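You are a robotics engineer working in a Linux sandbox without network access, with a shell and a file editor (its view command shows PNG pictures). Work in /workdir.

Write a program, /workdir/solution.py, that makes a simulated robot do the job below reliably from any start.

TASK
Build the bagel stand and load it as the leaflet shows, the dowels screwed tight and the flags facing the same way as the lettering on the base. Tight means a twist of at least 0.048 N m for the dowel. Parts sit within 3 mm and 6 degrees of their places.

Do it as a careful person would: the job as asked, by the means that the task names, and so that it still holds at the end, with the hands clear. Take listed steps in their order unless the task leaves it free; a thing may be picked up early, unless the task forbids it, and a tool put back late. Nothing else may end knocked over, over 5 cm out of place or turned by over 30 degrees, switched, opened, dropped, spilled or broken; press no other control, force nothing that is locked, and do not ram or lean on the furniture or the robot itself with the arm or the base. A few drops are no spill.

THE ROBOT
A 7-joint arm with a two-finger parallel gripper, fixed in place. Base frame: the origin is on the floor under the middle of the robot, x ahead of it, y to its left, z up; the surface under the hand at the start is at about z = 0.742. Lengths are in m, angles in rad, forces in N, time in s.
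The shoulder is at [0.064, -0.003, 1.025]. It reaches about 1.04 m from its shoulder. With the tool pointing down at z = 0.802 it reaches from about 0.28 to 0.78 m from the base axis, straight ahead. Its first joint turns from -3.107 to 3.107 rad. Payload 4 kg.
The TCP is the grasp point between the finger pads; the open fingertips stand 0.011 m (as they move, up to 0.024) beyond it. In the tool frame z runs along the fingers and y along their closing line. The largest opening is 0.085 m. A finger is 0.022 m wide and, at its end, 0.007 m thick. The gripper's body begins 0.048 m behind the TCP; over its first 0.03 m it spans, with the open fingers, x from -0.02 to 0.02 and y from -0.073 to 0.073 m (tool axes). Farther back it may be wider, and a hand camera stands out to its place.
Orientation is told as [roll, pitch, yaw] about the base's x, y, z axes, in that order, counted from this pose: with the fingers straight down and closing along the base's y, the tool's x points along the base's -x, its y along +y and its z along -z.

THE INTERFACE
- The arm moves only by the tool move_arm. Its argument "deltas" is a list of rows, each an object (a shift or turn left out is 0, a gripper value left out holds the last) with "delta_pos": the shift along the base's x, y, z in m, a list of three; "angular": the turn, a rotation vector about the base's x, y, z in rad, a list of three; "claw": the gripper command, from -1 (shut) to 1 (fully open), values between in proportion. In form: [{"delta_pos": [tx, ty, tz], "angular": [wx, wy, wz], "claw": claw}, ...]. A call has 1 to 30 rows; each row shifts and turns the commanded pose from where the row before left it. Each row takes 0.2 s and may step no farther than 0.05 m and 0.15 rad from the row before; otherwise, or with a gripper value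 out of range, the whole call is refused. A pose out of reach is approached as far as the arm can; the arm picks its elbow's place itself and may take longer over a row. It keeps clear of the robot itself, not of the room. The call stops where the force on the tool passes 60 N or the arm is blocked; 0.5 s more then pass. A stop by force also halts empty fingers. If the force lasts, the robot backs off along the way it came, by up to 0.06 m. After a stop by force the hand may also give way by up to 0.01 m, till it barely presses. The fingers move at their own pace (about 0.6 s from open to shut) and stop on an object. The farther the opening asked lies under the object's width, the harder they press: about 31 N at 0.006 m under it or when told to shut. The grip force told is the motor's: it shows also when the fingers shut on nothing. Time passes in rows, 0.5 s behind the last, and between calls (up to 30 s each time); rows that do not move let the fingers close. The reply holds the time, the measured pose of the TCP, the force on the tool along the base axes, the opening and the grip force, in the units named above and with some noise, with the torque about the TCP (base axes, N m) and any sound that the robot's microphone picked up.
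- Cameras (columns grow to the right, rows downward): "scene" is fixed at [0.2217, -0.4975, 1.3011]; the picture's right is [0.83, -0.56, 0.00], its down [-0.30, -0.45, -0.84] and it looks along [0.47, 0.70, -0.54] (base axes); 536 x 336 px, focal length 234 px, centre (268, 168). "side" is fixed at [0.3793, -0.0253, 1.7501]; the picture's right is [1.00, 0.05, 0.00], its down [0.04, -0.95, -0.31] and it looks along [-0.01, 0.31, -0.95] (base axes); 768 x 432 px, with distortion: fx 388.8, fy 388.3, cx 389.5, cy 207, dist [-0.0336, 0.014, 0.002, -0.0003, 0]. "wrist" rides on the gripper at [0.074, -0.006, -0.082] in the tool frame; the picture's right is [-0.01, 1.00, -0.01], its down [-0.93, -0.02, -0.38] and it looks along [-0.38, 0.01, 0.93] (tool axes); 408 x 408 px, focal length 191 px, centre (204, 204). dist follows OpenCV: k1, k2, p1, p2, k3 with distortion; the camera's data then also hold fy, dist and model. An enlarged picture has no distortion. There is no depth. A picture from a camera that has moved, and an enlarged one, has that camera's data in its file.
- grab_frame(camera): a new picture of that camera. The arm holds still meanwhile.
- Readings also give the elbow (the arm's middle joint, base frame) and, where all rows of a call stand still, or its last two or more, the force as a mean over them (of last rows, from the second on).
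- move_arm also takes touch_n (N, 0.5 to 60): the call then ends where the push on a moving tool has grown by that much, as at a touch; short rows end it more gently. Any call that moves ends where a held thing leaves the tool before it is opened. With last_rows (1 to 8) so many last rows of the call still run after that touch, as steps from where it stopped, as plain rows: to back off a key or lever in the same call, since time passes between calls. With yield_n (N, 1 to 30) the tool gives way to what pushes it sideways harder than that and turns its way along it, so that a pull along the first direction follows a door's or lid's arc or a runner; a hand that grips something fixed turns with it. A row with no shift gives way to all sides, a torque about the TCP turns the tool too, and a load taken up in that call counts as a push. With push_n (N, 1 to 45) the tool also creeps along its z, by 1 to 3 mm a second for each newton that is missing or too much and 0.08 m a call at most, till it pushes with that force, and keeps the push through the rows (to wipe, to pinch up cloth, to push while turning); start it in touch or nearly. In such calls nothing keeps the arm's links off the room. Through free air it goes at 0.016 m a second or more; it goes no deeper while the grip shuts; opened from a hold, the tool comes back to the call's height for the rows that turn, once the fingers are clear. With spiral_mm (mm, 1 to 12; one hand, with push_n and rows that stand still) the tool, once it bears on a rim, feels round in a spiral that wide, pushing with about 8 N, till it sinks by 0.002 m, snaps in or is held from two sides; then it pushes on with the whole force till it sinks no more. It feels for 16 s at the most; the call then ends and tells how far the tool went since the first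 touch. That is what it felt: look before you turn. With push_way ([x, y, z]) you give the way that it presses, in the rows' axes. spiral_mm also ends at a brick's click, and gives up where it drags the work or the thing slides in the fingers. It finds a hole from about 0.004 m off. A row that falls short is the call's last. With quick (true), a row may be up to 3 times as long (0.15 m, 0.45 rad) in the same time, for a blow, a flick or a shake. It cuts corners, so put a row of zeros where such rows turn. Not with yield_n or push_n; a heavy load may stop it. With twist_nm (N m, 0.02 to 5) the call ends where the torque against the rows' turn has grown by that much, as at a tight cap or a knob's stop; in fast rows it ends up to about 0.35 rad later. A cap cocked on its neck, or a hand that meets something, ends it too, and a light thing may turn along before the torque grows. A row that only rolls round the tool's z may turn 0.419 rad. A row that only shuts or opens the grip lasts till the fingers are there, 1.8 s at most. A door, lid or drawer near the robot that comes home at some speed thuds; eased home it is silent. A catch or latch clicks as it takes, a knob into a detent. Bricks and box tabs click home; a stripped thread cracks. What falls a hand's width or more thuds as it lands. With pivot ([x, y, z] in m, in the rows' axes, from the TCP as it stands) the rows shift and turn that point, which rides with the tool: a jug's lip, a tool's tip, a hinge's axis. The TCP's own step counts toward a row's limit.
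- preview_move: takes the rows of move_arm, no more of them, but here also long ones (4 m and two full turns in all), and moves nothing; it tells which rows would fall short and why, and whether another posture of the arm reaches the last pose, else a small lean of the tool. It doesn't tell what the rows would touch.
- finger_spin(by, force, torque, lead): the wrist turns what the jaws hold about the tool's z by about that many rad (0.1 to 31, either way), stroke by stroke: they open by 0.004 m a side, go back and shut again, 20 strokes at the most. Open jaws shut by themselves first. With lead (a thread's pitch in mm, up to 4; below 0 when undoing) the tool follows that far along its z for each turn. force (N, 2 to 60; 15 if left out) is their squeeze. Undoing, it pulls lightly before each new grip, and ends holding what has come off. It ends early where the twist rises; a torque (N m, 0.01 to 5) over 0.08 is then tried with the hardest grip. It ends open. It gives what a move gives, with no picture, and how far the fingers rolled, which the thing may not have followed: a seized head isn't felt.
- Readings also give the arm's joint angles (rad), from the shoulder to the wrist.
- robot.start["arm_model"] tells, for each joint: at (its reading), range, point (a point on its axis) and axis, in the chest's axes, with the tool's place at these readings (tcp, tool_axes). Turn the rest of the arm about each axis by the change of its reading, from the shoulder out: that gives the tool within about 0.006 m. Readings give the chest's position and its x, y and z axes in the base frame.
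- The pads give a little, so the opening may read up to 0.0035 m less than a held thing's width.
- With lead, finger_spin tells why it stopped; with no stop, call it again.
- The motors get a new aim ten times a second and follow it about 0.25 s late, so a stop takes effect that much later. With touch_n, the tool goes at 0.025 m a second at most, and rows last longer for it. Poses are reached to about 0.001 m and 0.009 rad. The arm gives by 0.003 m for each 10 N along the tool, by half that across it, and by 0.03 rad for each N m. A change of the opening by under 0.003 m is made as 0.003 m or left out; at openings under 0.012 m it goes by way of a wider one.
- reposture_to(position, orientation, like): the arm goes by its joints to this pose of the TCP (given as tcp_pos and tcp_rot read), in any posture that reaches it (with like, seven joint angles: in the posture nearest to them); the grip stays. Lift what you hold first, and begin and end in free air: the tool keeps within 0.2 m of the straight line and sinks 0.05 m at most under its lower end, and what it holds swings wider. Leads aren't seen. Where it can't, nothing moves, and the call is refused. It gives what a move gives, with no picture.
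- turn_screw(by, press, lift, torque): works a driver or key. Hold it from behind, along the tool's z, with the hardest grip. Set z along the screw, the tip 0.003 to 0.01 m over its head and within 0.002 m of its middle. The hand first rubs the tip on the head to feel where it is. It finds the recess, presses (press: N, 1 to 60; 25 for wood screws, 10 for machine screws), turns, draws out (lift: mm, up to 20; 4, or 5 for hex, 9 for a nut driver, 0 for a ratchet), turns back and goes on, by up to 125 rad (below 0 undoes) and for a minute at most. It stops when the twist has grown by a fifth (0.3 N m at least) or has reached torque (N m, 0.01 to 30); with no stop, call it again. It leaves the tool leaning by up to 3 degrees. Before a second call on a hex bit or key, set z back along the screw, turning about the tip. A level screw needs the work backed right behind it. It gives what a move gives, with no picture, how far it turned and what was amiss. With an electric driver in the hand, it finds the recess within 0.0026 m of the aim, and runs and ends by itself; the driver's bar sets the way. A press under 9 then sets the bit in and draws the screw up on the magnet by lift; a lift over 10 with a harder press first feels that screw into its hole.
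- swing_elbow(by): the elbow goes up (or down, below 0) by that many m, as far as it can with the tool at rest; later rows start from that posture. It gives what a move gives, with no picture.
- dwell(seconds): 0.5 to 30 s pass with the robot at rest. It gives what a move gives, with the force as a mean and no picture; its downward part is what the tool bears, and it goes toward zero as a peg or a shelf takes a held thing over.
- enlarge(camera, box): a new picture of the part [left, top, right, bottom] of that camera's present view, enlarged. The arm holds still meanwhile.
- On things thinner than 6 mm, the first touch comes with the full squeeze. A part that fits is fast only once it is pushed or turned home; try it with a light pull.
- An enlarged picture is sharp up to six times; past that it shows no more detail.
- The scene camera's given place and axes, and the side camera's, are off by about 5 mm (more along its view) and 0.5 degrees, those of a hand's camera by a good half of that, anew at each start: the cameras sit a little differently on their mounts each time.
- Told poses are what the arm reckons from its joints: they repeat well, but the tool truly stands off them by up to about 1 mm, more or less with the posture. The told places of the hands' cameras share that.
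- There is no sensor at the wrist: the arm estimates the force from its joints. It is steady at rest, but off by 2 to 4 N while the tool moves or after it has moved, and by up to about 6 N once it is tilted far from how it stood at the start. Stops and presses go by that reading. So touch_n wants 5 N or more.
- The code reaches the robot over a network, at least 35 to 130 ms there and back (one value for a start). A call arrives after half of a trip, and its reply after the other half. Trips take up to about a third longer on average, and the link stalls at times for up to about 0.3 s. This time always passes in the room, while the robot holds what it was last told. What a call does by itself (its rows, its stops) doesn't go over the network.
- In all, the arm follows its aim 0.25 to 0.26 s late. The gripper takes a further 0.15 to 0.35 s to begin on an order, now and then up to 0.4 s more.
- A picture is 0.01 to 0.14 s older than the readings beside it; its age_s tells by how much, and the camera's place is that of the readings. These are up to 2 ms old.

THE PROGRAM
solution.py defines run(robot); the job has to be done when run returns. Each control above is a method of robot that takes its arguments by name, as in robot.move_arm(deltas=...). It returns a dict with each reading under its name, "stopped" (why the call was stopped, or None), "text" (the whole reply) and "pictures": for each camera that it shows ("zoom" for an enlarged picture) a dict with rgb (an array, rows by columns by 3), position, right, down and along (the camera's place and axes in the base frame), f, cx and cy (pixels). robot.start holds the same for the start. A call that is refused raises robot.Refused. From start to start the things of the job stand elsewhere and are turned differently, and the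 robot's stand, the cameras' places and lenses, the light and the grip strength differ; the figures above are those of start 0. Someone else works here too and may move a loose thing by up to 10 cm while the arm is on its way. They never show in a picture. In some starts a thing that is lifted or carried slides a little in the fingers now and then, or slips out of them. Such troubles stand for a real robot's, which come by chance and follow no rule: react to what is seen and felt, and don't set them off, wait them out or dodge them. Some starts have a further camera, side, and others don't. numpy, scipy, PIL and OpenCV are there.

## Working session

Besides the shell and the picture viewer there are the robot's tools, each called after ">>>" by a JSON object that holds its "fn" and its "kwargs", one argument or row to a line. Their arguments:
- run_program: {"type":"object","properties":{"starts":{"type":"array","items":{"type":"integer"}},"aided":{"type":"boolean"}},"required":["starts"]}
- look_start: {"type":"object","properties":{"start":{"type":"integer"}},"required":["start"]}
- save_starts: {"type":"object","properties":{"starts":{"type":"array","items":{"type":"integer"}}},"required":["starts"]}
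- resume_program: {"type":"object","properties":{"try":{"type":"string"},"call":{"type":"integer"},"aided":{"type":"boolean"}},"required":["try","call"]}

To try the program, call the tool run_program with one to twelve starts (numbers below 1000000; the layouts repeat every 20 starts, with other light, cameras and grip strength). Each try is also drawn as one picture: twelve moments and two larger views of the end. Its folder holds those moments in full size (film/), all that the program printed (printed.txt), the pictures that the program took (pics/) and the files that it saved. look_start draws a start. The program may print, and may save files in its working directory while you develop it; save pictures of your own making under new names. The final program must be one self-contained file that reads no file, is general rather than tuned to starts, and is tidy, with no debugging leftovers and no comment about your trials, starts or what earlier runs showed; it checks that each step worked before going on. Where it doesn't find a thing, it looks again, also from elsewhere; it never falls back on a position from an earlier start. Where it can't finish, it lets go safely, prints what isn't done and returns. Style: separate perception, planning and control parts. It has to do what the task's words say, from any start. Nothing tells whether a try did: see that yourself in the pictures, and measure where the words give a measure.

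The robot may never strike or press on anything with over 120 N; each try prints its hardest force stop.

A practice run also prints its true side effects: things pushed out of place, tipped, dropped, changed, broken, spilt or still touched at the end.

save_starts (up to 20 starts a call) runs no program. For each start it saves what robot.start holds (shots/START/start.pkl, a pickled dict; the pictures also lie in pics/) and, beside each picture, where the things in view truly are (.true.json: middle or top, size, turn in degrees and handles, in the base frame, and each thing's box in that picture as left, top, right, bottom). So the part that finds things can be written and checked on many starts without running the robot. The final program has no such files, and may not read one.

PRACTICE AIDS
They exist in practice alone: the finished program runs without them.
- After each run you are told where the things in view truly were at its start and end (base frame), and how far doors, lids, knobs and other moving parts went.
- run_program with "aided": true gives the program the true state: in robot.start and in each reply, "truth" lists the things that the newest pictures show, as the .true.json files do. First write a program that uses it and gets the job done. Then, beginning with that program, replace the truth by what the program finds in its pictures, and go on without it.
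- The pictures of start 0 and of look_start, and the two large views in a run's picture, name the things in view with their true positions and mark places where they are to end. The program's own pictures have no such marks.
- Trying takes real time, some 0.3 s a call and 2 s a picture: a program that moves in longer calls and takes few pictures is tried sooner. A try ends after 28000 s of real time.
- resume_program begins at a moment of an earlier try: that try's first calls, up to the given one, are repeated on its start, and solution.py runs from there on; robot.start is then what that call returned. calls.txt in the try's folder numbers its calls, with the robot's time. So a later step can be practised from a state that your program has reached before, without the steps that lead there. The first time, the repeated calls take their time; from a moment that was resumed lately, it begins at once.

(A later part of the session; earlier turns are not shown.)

View /workdir/v/a.png

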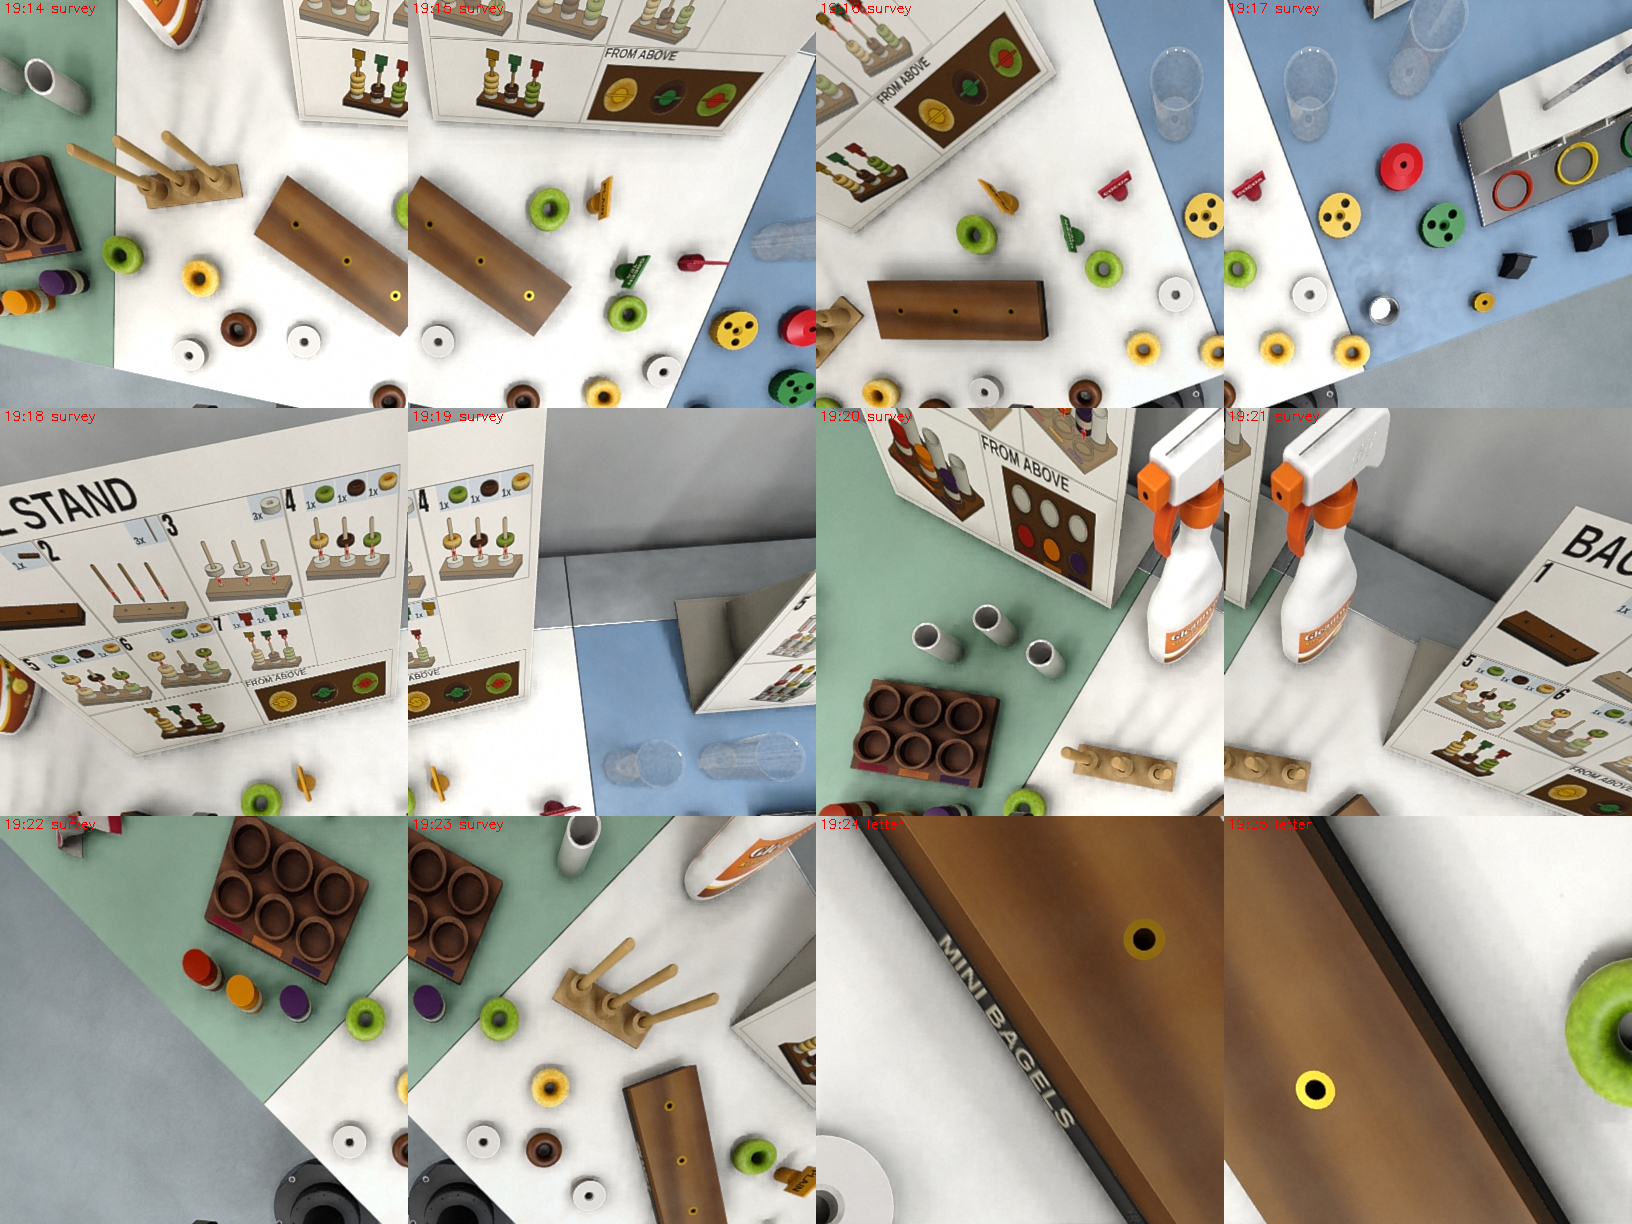

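>>> {"fn": "run_program", "kwargs": {
  "starts": [20,1,22,3,24,5,26,7,28,9]
}}

```text
start 20: the program ran to its end; ended at 46 s after 39 calls; force stops 0; side effects: none; picture: runs/018_start20/film.png
truly, at the start (base frame, m): collar middle [0.605, 0.145, 0.749], turned -135.0 degrees; plain mini bagel middle [0.533, 0.177, 0.753], turned -122.0 degrees; plain mini bagel middle [0.153, 0.496, 0.753], turned -55.0 degrees; plain mini bagel middle [0.197, 0.382, 0.753], turned -48.0 degrees; plain flag middle [0.762, 0.368, 0.767], turned 106.0 degrees; collar middle [0.249, 0.573, 0.749], turned 88.0 degrees; cocoa mini bagel middle [0.623, 0.296, 0.753], turned -145.0 degrees; cocoa mini bagel middle [0.537, 0.389, 0.753], turned -132.0 degrees; cocoa flag middle [0.689, 0.263, 0.767], turned 153.0 degrees; collar middle [0.308, 0.53, 0.749], turned 143.0 degrees; green tea mini bagel middle [0.558, -0.048, 0.753], turned -145.0 degrees; green tea mini bagel middle [0.442, 0.088, 0.753], turned -69.0 degrees; green tea mini bagel middle [0.424, 0.183, 0.753], turned 81.0 degrees; green tea flag middle [0.8, 0.405, 0.767], turned 131.0 degrees; dowel middle [0.373, 0.585, 0.818], turned -112.0 degrees; dowel middle [0.423, 0.565, 0.818], turned -112.0 degrees
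truly, at the end (base frame, m): collar middle [0.605, 0.145, 0.749], turned -135.0 degrees; plain mini bagel middle [0.533, 0.177, 0.753], turned -122.0 degrees; plain mini bagel middle [0.153, 0.496, 0.753], turned -55.0 degrees; plain mini bagel middle [0.197, 0.382, 0.753], turned -48.0 degrees; plain flag middle [0.762, 0.368, 0.767], turned 106.0 degrees; collar middle [0.249, 0.573, 0.749], turned 88.0 degrees; cocoa mini bagel middle [0.623, 0.296, 0.753], turned -145.0 degrees; cocoa mini bagel middle [0.537, 0.389, 0.753], turned -132.0 degrees; cocoa flag middle [0.689, 0.263, 0.767], turned 153.0 degrees; collar middle [0.308, 0.53, 0.749], turned 143.0 degrees; green tea mini bagel middle [0.558, -0.048, 0.753], turned -145.0 degrees; green tea mini bagel middle [0.442, 0.088, 0.753], turned -69.0 degrees; green tea mini bagel middle [0.424, 0.183, 0.753], turned 81.0 degrees; green tea flag middle [0.8, 0.405, 0.767], turned 131.0 degrees; dowel middle [0.373, 0.585, 0.818], turned -112.0 degrees; dowel middle [0.423, 0.565, 0.818], turned -112.0 degrees
cand 0 [0.43  0.341 0.771] 0.9 3; 
base [0.4259 0.3456 0.7701] scale 0.958 miss 0.12 n 12 table 0.7423 [-0.003  -0.0015 -0.0009]
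side 1 near 0.2 0.0241 True; side -1 far 0.16 0.0023 True;

start 1: the program ran to its end; ended at 44 s after 39 calls; force stops 0; side effects: none; picture: runs/018_start1/film.png
truly, at the start (base frame, m): collar middle [0.387, 0.649, 0.742], turned 3.0 degrees; plain mini bagel middle [0.463, 0.454, 0.745], turned 179.0 degrees; plain mini bagel middle [0.397, 0.776, 0.745], turned -62.0 degrees; plain mini bagel middle [0.464, 0.131, 0.745], turned 131.0 degrees; plain flag middle [0.561, 0.473, 0.758], turned -76.0 degrees; collar middle [0.249, 0.351, 0.742], turned 57.0 degrees; cocoa mini bagel middle [0.352, 0.289, 0.745], turned 142.0 degrees; cocoa mini bagel middle [0.158, 0.47, 0.745], turned -99.0 degrees; cocoa flag middle [0.557, 0.387, 0.758], turned -4.0 degrees; collar middle [0.368, 0.189, 0.742], turned 54.0 degrees; green tea mini bagel middle [0.572, 0.231, 0.745], turned -98.0 degrees; green tea mini bagel middle [0.485, 0.295, 0.745], turned -2.0 degrees; green tea mini bagel middle [0.169, 0.56, 0.745], turned 28.0 degrees; green tea flag middle [0.465, 0.591, 0.758], turned 81.0 degrees; dowel middle [0.215, 0.718, 0.809], turned -154.0 degrees; dowel middle [0.236, 0.676, 0.809], turned -154.0 degrees
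truly, at the end (base frame, m): collar middle [0.387, 0.649, 0.742], turned 3.0 degrees; plain mini bagel middle [0.463, 0.454, 0.745], turned 179.0 degrees; plain mini bagel middle [0.397, 0.776, 0.745], turned -62.0 degrees; plain mini bagel middle [0.464, 0.131, 0.745], turned 131.0 degrees; plain flag middle [0.561, 0.473, 0.758], turned -76.0 degrees; collar middle [0.249, 0.351, 0.742], turned 57.0 degrees; cocoa mini bagel middle [0.352, 0.289, 0.745], turned 142.0 degrees; cocoa mini bagel middle [0.158, 0.47, 0.745], turned -99.0 degrees; cocoa flag middle [0.557, 0.387, 0.758], turned -4.0 degrees; collar middle [0.368, 0.189, 0.742], turned 54.0 degrees; green tea mini bagel middle [0.572, 0.231, 0.745], turned -98.0 degrees; green tea mini bagel middle [0.485, 0.295, 0.745], turned -2.0 degrees; green tea mini bagel middle [0.169, 0.56, 0.745], turned 28.0 degrees; green tea flag middle [0.465, 0.591, 0.758], turned 81.0 degrees; dowel middle [0.215, 0.718, 0.809], turned -154.0 degrees; dowel middle [0.236, 0.676, 0.809], turned -154.0 degrees
cand 0 [0.369 0.417 0.771] 0.82 3; 
base [0.3547 0.4288 0.7628] scale 0.939 miss 0.15 n 11 table 0.7356 [-0.0038  0.0018 -0.0004]
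side 1 near 0.2 0.0302 True; side -1 far 0.16 0.0027 True;

start 22: the program ran to its end; ended at 45 s after 39 calls; force stops 0; side effects: none; picture: runs/018_start22/film.png
truly, at the start (base frame, m): collar middle [0.156, 0.401, 0.754], turned 115.0 degrees; plain mini bagel middle [0.131, 0.654, 0.757], turned -62.0 degrees; plain mini bagel middle [0.245, 0.372, 0.757], turned -63.0 degrees; plain mini bagel middle [0.498, 0.415, 0.757], turned 20.0 degrees; plain flag middle [0.467, 0.482, 0.771], turned 157.0 degrees; collar middle [0.073, 0.456, 0.754], turned -65.0 degrees; cocoa mini bagel middle [0.316, 0.655, 0.757], turned -61.0 degrees; cocoa mini bagel middle [0.038, 0.615, 0.757], turned -172.0 degrees; green tea flag middle [0.383, 0.65, 0.771], turned -47.0 degrees; collar middle [0.106, 0.543, 0.754], turned 147.0 degrees; green tea mini bagel middle [0.328, 0.319, 0.757], turned 161.0 degrees; green tea mini bagel middle [0.447, 0.296, 0.757], turned -168.0 degrees; green tea mini bagel middle [0.509, 0.195, 0.757], turned 106.0 degrees; cocoa flag middle [0.433, 0.578, 0.771], turned -131.0 degrees; dowel middle [0.135, 0.775, 0.822], turned -116.0 degrees; dowel middle [0.178, 0.754, 0.822], turned -116.0 degrees
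truly, at the end (base frame, m): collar middle [0.156, 0.401, 0.754], turned 115.0 degrees; plain mini bagel middle [0.131, 0.654, 0.757], turned -62.0 degrees; plain mini bagel middle [0.245, 0.372, 0.757], turned -63.0 degrees; plain mini bagel middle [0.498, 0.415, 0.757], turned 20.0 degrees; plain flag middle [0.467, 0.482, 0.771], turned 157.0 degrees; collar middle [0.073, 0.456, 0.754], turned -65.0 degrees; cocoa mini bagel middle [0.316, 0.655, 0.757], turned -61.0 degrees; cocoa mini bagel middle [0.038, 0.615, 0.757], turned -172.0 degrees; green tea flag middle [0.383, 0.65, 0.771], turned -47.0 degrees; collar middle [0.106, 0.543, 0.754], turned 147.0 degrees; green tea mini bagel middle [0.328, 0.319, 0.757], turned 161.0 degrees; green tea mini bagel middle [0.447, 0.296, 0.757], turned -168.0 degrees; green tea mini bagel middle [0.509, 0.195, 0.757], turned 106.0 degrees; cocoa flag middle [0.433, 0.578, 0.771], turned -131.0 degrees; dowel middle [0.135, 0.775, 0.822], turned -116.0 degrees; dowel middle [0.178, 0.754, 0.822], turned -116.0 degrees
cand 0 [0.301 0.48  0.771] 0.65 3; 
base [0.3006 0.4847 0.7755] scale 0.955 miss 0.06 n 12 table 0.7478 [-0.0022 -0.0038  0.0013]
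side 1 near 0.2 0.0264 True; side -1 far 0.12 0.0015 True;

start 3: the program ran to its end; ended at 45 s after 39 calls; force stops 0; side effects: none; picture: runs/018_start3/film.png
truly, at the start (base frame, m): collar middle [0.683, 0.342, 0.739], turned -19.0 degrees; plain mini bagel middle [0.468, 0.236, 0.742], turned -167.0 degrees; plain mini bagel middle [0.303, 0.37, 0.742], turned -121.0 degrees; plain mini bagel middle [0.214, 0.479, 0.742], turned 19.0 degrees; plain flag middle [0.545, 0.596, 0.756], turned -96.0 degrees; collar middle [0.447, 0.622, 0.739], turned 12.0 degrees; cocoa mini bagel middle [0.159, 0.569, 0.742], turned -71.0 degrees; cocoa mini bagel middle [0.823, 0.405, 0.742], turned 69.0 degrees; green tea flag middle [0.603, 0.329, 0.756], turned 1.0 degrees; collar middle [0.405, 0.281, 0.739], turned -72.0 degrees; green tea mini bagel middle [0.603, 0.481, 0.742], turned -102.0 degrees; green tea mini bagel middle [0.077, 0.53, 0.742], turned -44.0 degrees; green tea mini bagel middle [0.645, 0.212, 0.742], turned -90.0 degrees; cocoa flag middle [0.79, 0.468, 0.756], turned 123.0 degrees; dowel middle [0.251, 0.646, 0.806], turned -113.0 degrees; dowel middle [0.294, 0.628, 0.806], turned -113.0 degrees
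truly, at the end (base frame, m): collar middle [0.683, 0.342, 0.739], turned -19.0 degrees; plain mini bagel middle [0.468, 0.236, 0.742], turned -167.0 degrees; plain mini bagel middle [0.303, 0.37, 0.742], turned -121.0 degrees; plain mini bagel middle [0.214, 0.479, 0.742], turned 19.0 degrees; plain flag middle [0.545, 0.596, 0.756], turned -96.0 degrees; collar middle [0.447, 0.622, 0.739], turned 12.0 degrees; cocoa mini bagel middle [0.159, 0.569, 0.742], turned -71.0 degrees; cocoa mini bagel middle [0.823, 0.405, 0.742], turned 69.0 degrees; green tea flag middle [0.603, 0.329, 0.756], turned 1.0 degrees; collar middle [0.405, 0.281, 0.739], turned -72.0 degrees; green tea mini bagel middle [0.603, 0.481, 0.742], turned -102.0 degrees; green tea mini bagel middle [0.077, 0.53, 0.742], turned -44.0 degrees; green tea mini bagel middle [0.645, 0.212, 0.742], turned -90.0 degrees; cocoa flag middle [0.79, 0.468, 0.756], turned 123.0 degrees; dowel middle [0.251, 0.646, 0.806], turned -113.0 degrees; dowel middle [0.294, 0.628, 0.806], turned -113.0 degrees
cand 0 [0.423 0.432 0.771] 0.77 3; 
base [0.4221 0.4395 0.7598] scale 0.937 miss 0.24 n 11 table 0.7326 [ 0.0011 -0.     -0.0088]
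side 1 near 0.2 0.0268 True; side -1 far 0.12 0.0019 True;

start 24: the program ran to its end; ended at 43 s after 39 calls; force stops 0; side effects: none; picture: runs/018_start24/film.png
truly, at the start (base frame, m): collar middle [0.22, 0.518, 0.748], turned -107.0 degrees; plain mini bagel middle [0.322, 0.379, 0.751], turned 86.0 degrees; plain mini bagel middle [0.134, 0.556, 0.751], turned 140.0 degrees; plain mini bagel middle [0.219, 0.418, 0.751], turned -154.0 degrees; plain flag middle [0.502, 0.312, 0.765], turned 39.0 degrees; collar middle [0.504, 0.104, 0.748], turned 134.0 degrees; cocoa mini bagel middle [0.373, 0.229, 0.751], turned -122.0 degrees; cocoa mini bagel middle [0.182, 0.615, 0.751], turned -120.0 degrees; green tea flag middle [0.719, 0.424, 0.765], turned 141.0 degrees; collar middle [0.632, 0.34, 0.748], turned -180.0 degrees; green tea mini bagel middle [0.543, 0.442, 0.751], turned -170.0 degrees; green tea mini bagel middle [0.268, 0.652, 0.751], turned 20.0 degrees; green tea mini bagel middle [0.495, 0.231, 0.751], turned 177.0 degrees; cocoa flag middle [0.333, 0.291, 0.765], turned 119.0 degrees; dowel middle [0.346, 0.726, 0.816], turned -151.0 degrees; dowel middle [0.373, 0.684, 0.816], turned -151.0 degrees
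truly, at the end (base frame, m): collar middle [0.22, 0.518, 0.748], turned -107.0 degrees; plain mini bagel middle [0.322, 0.379, 0.751], turned 86.0 degrees; plain mini bagel middle [0.134, 0.556, 0.751], turned 140.0 degrees; plain mini bagel middle [0.219, 0.418, 0.751], turned -154.0 degrees; plain flag middle [0.502, 0.312, 0.765], turned 39.0 degrees; collar middle [0.504, 0.104, 0.748], turned 134.0 degrees; cocoa mini bagel middle [0.373, 0.229, 0.751], turned -122.0 degrees; cocoa mini bagel middle [0.182, 0.615, 0.751], turned -120.0 degrees; green tea flag middle [0.719, 0.424, 0.765], turned 141.0 degrees; collar middle [0.632, 0.34, 0.748], turned -180.0 degrees; green tea mini bagel middle [0.543, 0.442, 0.751], turned -170.0 degrees; green tea mini bagel middle [0.268, 0.652, 0.751], turned 20.0 degrees; green tea mini bagel middle [0.495, 0.231, 0.751], turned 177.0 degrees; cocoa flag middle [0.333, 0.291, 0.765], turned 119.0 degrees; dowel middle [0.346, 0.726, 0.816], turned -151.0 degrees; dowel middle [0.373, 0.684, 0.816], turned -151.0 degrees
cand 0 [0.405 0.463 0.771] 0.9 3; 
base [0.4105 0.4566 0.7691] scale 0.950 miss 0.19 n 11 table 0.7415 [ 0.0028 -0.0017  0.0023]
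side 1 near 0.2 0.025 True; side -1 far 0.09 0.0023 True;

start 5: the program ran to its end; ended at 55 s after 45 calls; force stops 0; side effects: none; picture: runs/018_start5/film.png
truly, at the start (base frame, m): collar middle [0.45, 0.659, 0.757], turned -4.0 degrees; plain mini bagel middle [0.518, 0.48, 0.76], turned -102.0 degrees; plain mini bagel middle [0.255, 0.386, 0.76], turned -125.0 degrees; plain mini bagel middle [0.619, 0.374, 0.76], turned -13.0 degrees; plain flag middle [0.741, 0.229, 0.774], turned -1.0 degrees; collar middle [0.338, 0.273, 0.757], turned -39.0 degrees; cocoa mini bagel middle [0.514, 0.119, 0.76], turned 165.0 degrees; cocoa mini bagel middle [0.649, 0.214, 0.76], turned -67.0 degrees; green tea flag middle [0.83, 0.223, 0.774], turned -31.0 degrees; collar middle [0.489, 0.196, 0.757], turned 122.0 degrees; green tea mini bagel middle [0.681, 0.044, 0.76], turned 117.0 degrees; green tea mini bagel middle [0.752, 0.164, 0.76], turned -172.0 degrees; green tea mini bagel middle [0.344, 0.415, 0.76], turned -108.0 degrees; cocoa flag middle [0.705, 0.299, 0.774], turned 99.0 degrees; dowel middle [0.343, 0.614, 0.825], turned -116.0 degrees; dowel middle [0.39, 0.59, 0.825], turned -116.0 degrees
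truly, at the end (base frame, m): collar middle [0.45, 0.659, 0.757], turned -4.0 degrees; plain mini bagel middle [0.518, 0.48, 0.76], turned -102.0 degrees; plain mini bagel middle [0.255, 0.386, 0.76], turned -125.0 degrees; plain mini bagel middle [0.619, 0.374, 0.76], turned -13.0 degrees; plain flag middle [0.741, 0.229, 0.774], turned -1.0 degrees; collar middle [0.338, 0.273, 0.757], turned -39.0 degrees; cocoa mini bagel middle [0.514, 0.119, 0.76], turned 165.0 degrees; cocoa mini bagel middle [0.649, 0.214, 0.76], turned -67.0 degrees; green tea flag middle [0.83, 0.223, 0.774], turned -31.0 degrees; collar middle [0.489, 0.196, 0.757], turned 122.0 degrees; green tea mini bagel middle [0.681, 0.044, 0.76], turned 117.0 degrees; green tea mini bagel middle [0.752, 0.164, 0.76], turned -172.0 degrees; green tea mini bagel middle [0.344, 0.415, 0.76], turned -108.0 degrees; cocoa flag middle [0.705, 0.299, 0.774], turned 99.0 degrees; dowel middle [0.343, 0.614, 0.825], turned -116.0 degrees; dowel middle [0.39, 0.59, 0.825], turned -116.0 degrees
cand -0.7 [0.515 0.334 0.771] 0.75 3; 
base [0.5197 0.3352 0.7783] scale 0.946 miss 0.15 n 12 table 0.7509 [-0.0009 -0.0033 -0.0002]
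side 1 near 0.2 0.015 True; side -1 far 0.09 0.0023 True;

start 26: the program ran to its end; ended at 50 s after 48 calls; force stops 0; side effects: none; picture: runs/018_start26/film.png
truly, at the start (base frame, m): collar middle [0.43, 0.585, 0.746], turned -32.0 degrees; plain mini bagel middle [0.573, 0.339, 0.749], turned -94.0 degrees; plain mini bagel middle [0.315, 0.305, 0.749], turned 136.0 degrees; plain mini bagel middle [0.464, 0.294, 0.749], turned -44.0 degrees; plain flag middle [0.498, 0.51, 0.764], turned -45.0 degrees; collar middle [0.159, 0.667, 0.746], turned 151.0 degrees; cocoa mini bagel middle [0.198, 0.393, 0.749], turned 121.0 degrees; cocoa mini bagel middle [0.146, 0.473, 0.749], turned -144.0 degrees; green tea flag middle [0.546, 0.254, 0.764], turned 75.0 degrees; collar middle [0.475, 0.161, 0.746], turned 139.0 degrees; green tea mini bagel middle [0.367, 0.172, 0.749], turned 18.0 degrees; green tea mini bagel middle [0.211, 0.567, 0.749], turned -21.0 degrees; green tea mini bagel middle [0.088, 0.424, 0.749], turned 143.0 degrees; cocoa flag middle [0.551, 0.458, 0.764], turned 85.0 degrees; dowel middle [0.293, 0.708, 0.819], turned -127.0 degrees; dowel middle [0.334, 0.677, 0.819], turned -127.0 degrees
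truly, at the end (base frame, m): collar middle [0.43, 0.585, 0.746], turned -32.0 degrees; plain mini bagel middle [0.573, 0.339, 0.749], turned -94.0 degrees; plain mini bagel middle [0.315, 0.305, 0.749], turned 136.0 degrees; plain mini bagel middle [0.464, 0.294, 0.749], turned -44.0 degrees; plain flag middle [0.498, 0.51, 0.764], turned -45.0 degrees; collar middle [0.159, 0.667, 0.746], turned 151.0 degrees; cocoa mini bagel middle [0.198, 0.393, 0.749], turned 121.0 degrees; cocoa mini bagel middle [0.146, 0.473, 0.749], turned -144.0 degrees; green tea flag middle [0.546, 0.254, 0.764], turned 75.0 degrees; collar middle [0.475, 0.161, 0.746], turned 139.0 degrees; green tea mini bagel middle [0.367, 0.172, 0.749], turned 18.0 degrees; green tea mini bagel middle [0.211, 0.567, 0.749], turned -21.0 degrees; green tea mini bagel middle [0.088, 0.424, 0.749], turned 143.0 degrees; cocoa flag middle [0.551, 0.458, 0.764], turned 85.0 degrees; dowel middle [0.293, 0.708, 0.819], turned -127.0 degrees; dowel middle [0.334, 0.677, 0.819], turned -127.0 degrees
cand 0 [0.298 0.489 0.771] 0.59 0; cand -0.7 [0.343 0.452 0.771] 0.89 3; 
base [0.3485 0.448  0.7678] scale 1.027 miss 0.08 n 9 table 0.7380 [-0.0007 -0.0012  0.0004]
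side 1 near 0.2 0.0299 True; side -1 far 0.12 0.0016 True;

start 7: the program ran to its end; ended at 51 s after 45 calls; force stops 0; side effects: none; picture: runs/018_start7/film.png
truly, at the start (base frame, m): collar middle [0.131, 0.455, 0.744], turned -138.0 degrees; plain mini bagel middle [0.222, 0.58, 0.748], turned 123.0 degrees; plain mini bagel middle [0.082, 0.598, 0.748], turned -172.0 degrees; plain mini bagel middle [0.035, 0.533, 0.748], turned -16.0 degrees; plain flag middle [0.497, 0.496, 0.761], turned 129.0 degrees; collar middle [0.648, 0.227, 0.744], turned 121.0 degrees; cocoa mini bagel middle [0.443, 0.214, 0.748], turned 130.0 degrees; cocoa mini bagel middle [0.739, 0.333, 0.748], turned -174.0 degrees; cocoa flag middle [0.568, 0.404, 0.761], turned 71.0 degrees; collar middle [0.433, 0.483, 0.744], turned -69.0 degrees; green tea mini bagel middle [0.553, 0.135, 0.748], turned 3.0 degrees; green tea mini bagel middle [0.503, 0.072, 0.748], turned 38.0 degrees; green tea mini bagel middle [0.256, 0.4, 0.748], turned -162.0 degrees; green tea flag middle [0.342, 0.188, 0.761], turned -87.0 degrees; dowel middle [0.23, 0.697, 0.811], turned -144.0 degrees; dowel middle [0.257, 0.663, 0.811], turned -144.0 degrees
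truly, at the end (base frame, m): collar middle [0.131, 0.455, 0.744], turned -138.0 degrees; plain mini bagel middle [0.222, 0.58, 0.748], turned 123.0 degrees; plain mini bagel middle [0.082, 0.598, 0.748], turned -172.0 degrees; plain mini bagel middle [0.035, 0.533, 0.748], turned -16.0 degrees; plain flag middle [0.497, 0.496, 0.761], turned 129.0 degrees; collar middle [0.648, 0.227, 0.744], turned 121.0 degrees; cocoa mini bagel middle [0.443, 0.214, 0.748], turned 130.0 degrees; cocoa mini bagel middle [0.739, 0.333, 0.748], turned -174.0 degrees; cocoa flag middle [0.568, 0.404, 0.761], turned 71.0 degrees; collar middle [0.433, 0.483, 0.744], turned -69.0 degrees; green tea mini bagel middle [0.553, 0.135, 0.748], turned 3.0 degrees; green tea mini bagel middle [0.503, 0.072, 0.748], turned 38.0 degrees; green tea mini bagel middle [0.256, 0.4, 0.748], turned -162.0 degrees; green tea flag middle [0.342, 0.188, 0.761], turned -87.0 degrees; dowel middle [0.23, 0.697, 0.811], turned -144.0 degrees; dowel middle [0.257, 0.663, 0.811], turned -144.0 degrees
cand -0.7 [0.376 0.407 0.771] 0.65 3; 
base [0.3739 0.4126 0.7645] scale 0.941 miss 0.35 n 12 table 0.7372 [-0.0016 -0.0015  0.0013]
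side 1 near 0.2 0.0273 True; side -1 far 0.12 0.0023 True;

start 28: the program ran to its end; ended at 44 s after 39 calls; force stops 0; side effects: none; picture: runs/018_start28/film.png
truly, at the start (base frame, m): collar middle [0.118, 0.583, 0.752], turned 2.0 degrees; plain mini bagel middle [0.643, 0.195, 0.756], turned 48.0 degrees; plain mini bagel middle [0.226, 0.39, 0.756], turned -39.0 degrees; plain mini bagel middle [0.556, 0.061, 0.756], turned 134.0 degrees; plain flag middle [0.697, 0.336, 0.77], turned -165.0 degrees; collar middle [0.366, 0.238, 0.752], turned -146.0 degrees; cocoa mini bagel middle [0.305, 0.344, 0.756], turned -146.0 degrees; cocoa mini bagel middle [0.479, 0.72, 0.756], turned -147.0 degrees; green tea flag middle [0.524, 0.488, 0.77], turned 27.0 degrees; collar middle [0.21, 0.523, 0.752], turned -112.0 degrees; green tea mini bagel middle [0.654, 0.398, 0.756], turned 158.0 degrees; green tea mini bagel middle [0.493, 0.193, 0.756], turned 173.0 degrees; green tea mini bagel middle [0.465, 0.574, 0.756], turned 130.0 degrees; cocoa flag middle [0.534, 0.251, 0.77], turned 111.0 degrees; dowel middle [0.291, 0.675, 0.822], turned -132.0 degrees; dowel middle [0.328, 0.638, 0.822], turned -132.0 degrees
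truly, at the end (base frame, m): collar middle [0.118, 0.583, 0.752], turned 2.0 degrees; plain mini bagel middle [0.643, 0.195, 0.756], turned 48.0 degrees; plain mini bagel middle [0.226, 0.39, 0.756], turned -39.0 degrees; plain mini bagel middle [0.556, 0.061, 0.756], turned 134.0 degrees; plain flag middle [0.697, 0.336, 0.77], turned -165.0 degrees; collar middle [0.366, 0.238, 0.752], turned -146.0 degrees; cocoa mini bagel middle [0.305, 0.344, 0.756], turned -146.0 degrees; cocoa mini bagel middle [0.479, 0.72, 0.756], turned -147.0 degrees; green tea flag middle [0.524, 0.488, 0.77], turned 27.0 degrees; collar middle [0.21, 0.523, 0.752], turned -112.0 degrees; green tea mini bagel middle [0.654, 0.398, 0.756], turned 158.0 degrees; green tea mini bagel middle [0.493, 0.193, 0.756], turned 173.0 degrees; green tea mini bagel middle [0.465, 0.574, 0.756], turned 130.0 degrees; cocoa flag middle [0.534, 0.251, 0.77], turned 111.0 degrees; dowel middle [0.291, 0.675, 0.822], turned -132.0 degrees; dowel middle [0.328, 0.638, 0.822], turned -132.0 degrees
cand 0 [0.403 0.393 0.771] 0.91 3; 
base [0.4024 0.4002 0.7746] scale 0.979 miss 0.18 n 12 table 0.7462 [-0.0023  0.0001 -0.0001]
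side 1 near 0.2 0.0253 True; side -1 far 0.16 0.0021 True;

start 9: the program ran to its end; ended at 44 s after 39 calls; force stops 0; side effects: none; picture: runs/018_start9/film.png
truly, at the start (base frame, m): collar middle [0.577, 0.13, 0.749], turned 89.0 degrees; plain mini bagel middle [0.653, -0.048, 0.753], turned 16.0 degrees; plain mini bagel middle [0.213, 0.411, 0.753], turned 119.0 degrees; plain mini bagel middle [0.725, 0.25, 0.753], turned 52.0 degrees; plain flag middle [0.87, 0.28, 0.766], turned -89.0 degrees; collar middle [0.363, 0.302, 0.749], turned -161.0 degrees; cocoa mini bagel middle [0.674, 0.056, 0.753], turned -52.0 degrees; cocoa mini bagel middle [0.297, 0.465, 0.753], turned 97.0 degrees; green tea flag middle [0.8, 0.114, 0.766], turned -158.0 degrees; collar middle [0.531, 0.03, 0.749], turned -40.0 degrees; green tea mini bagel middle [0.31, 0.385, 0.753], turned -49.0 degrees; green tea mini bagel middle [0.341, 0.223, 0.753], turned -98.0 degrees; green tea mini bagel middle [0.663, 0.32, 0.753], turned 37.0 degrees; cocoa flag middle [0.445, 0.102, 0.766], turned -67.0 degrees; dowel middle [0.426, 0.614, 0.816], turned 178.0 degrees; dowel middle [0.42, 0.564, 0.816], turned 178.0 degrees
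truly, at the end (base frame, m): collar middle [0.577, 0.13, 0.749], turned 89.0 degrees; plain mini bagel middle [0.653, -0.048, 0.753], turned 16.0 degrees; plain mini bagel middle [0.213, 0.411, 0.753], turned 119.0 degrees; plain mini bagel middle [0.725, 0.25, 0.753], turned 52.0 degrees; plain flag middle [0.87, 0.28, 0.766], turned -89.0 degrees; collar middle [0.363, 0.302, 0.749], turned -161.0 degrees; cocoa mini bagel middle [0.674, 0.056, 0.753], turned -52.0 degrees; cocoa mini bagel middle [0.297, 0.465, 0.753], turned 97.0 degrees; green tea flag middle [0.8, 0.114, 0.766], turned -158.0 degrees; collar middle [0.531, 0.03, 0.749], turned -40.0 degrees; green tea mini bagel middle [0.31, 0.385, 0.753], turned -49.0 degrees; green tea mini bagel middle [0.341, 0.223, 0.753], turned -98.0 degrees; green tea mini bagel middle [0.663, 0.32, 0.753], turned 37.0 degrees; cocoa flag middle [0.445, 0.102, 0.766], turned -67.0 degrees; dowel middle [0.426, 0.614, 0.816], turned 178.0 degrees; dowel middle [0.42, 0.564, 0.816], turned 178.0 degrees
cand 0 [0.486 0.289 0.771] 0.82 3; 
base [0.4763 0.2987 0.7698] scale 0.927 miss 0.10 n 12 table 0.7429 [-0.0032  0.0031 -0.0028]
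side 1 near 0.2 0.0218 True; side -1 far 0.16 0.0014 True;
```

```bash
cd /workdir && ls runs | tail -12
```

```text
015_start0
017_start19
018_start1
018_start20
018_start22
018_start24
018_start26
018_start28
018_start3
018_start5
018_start7
018_start9
```

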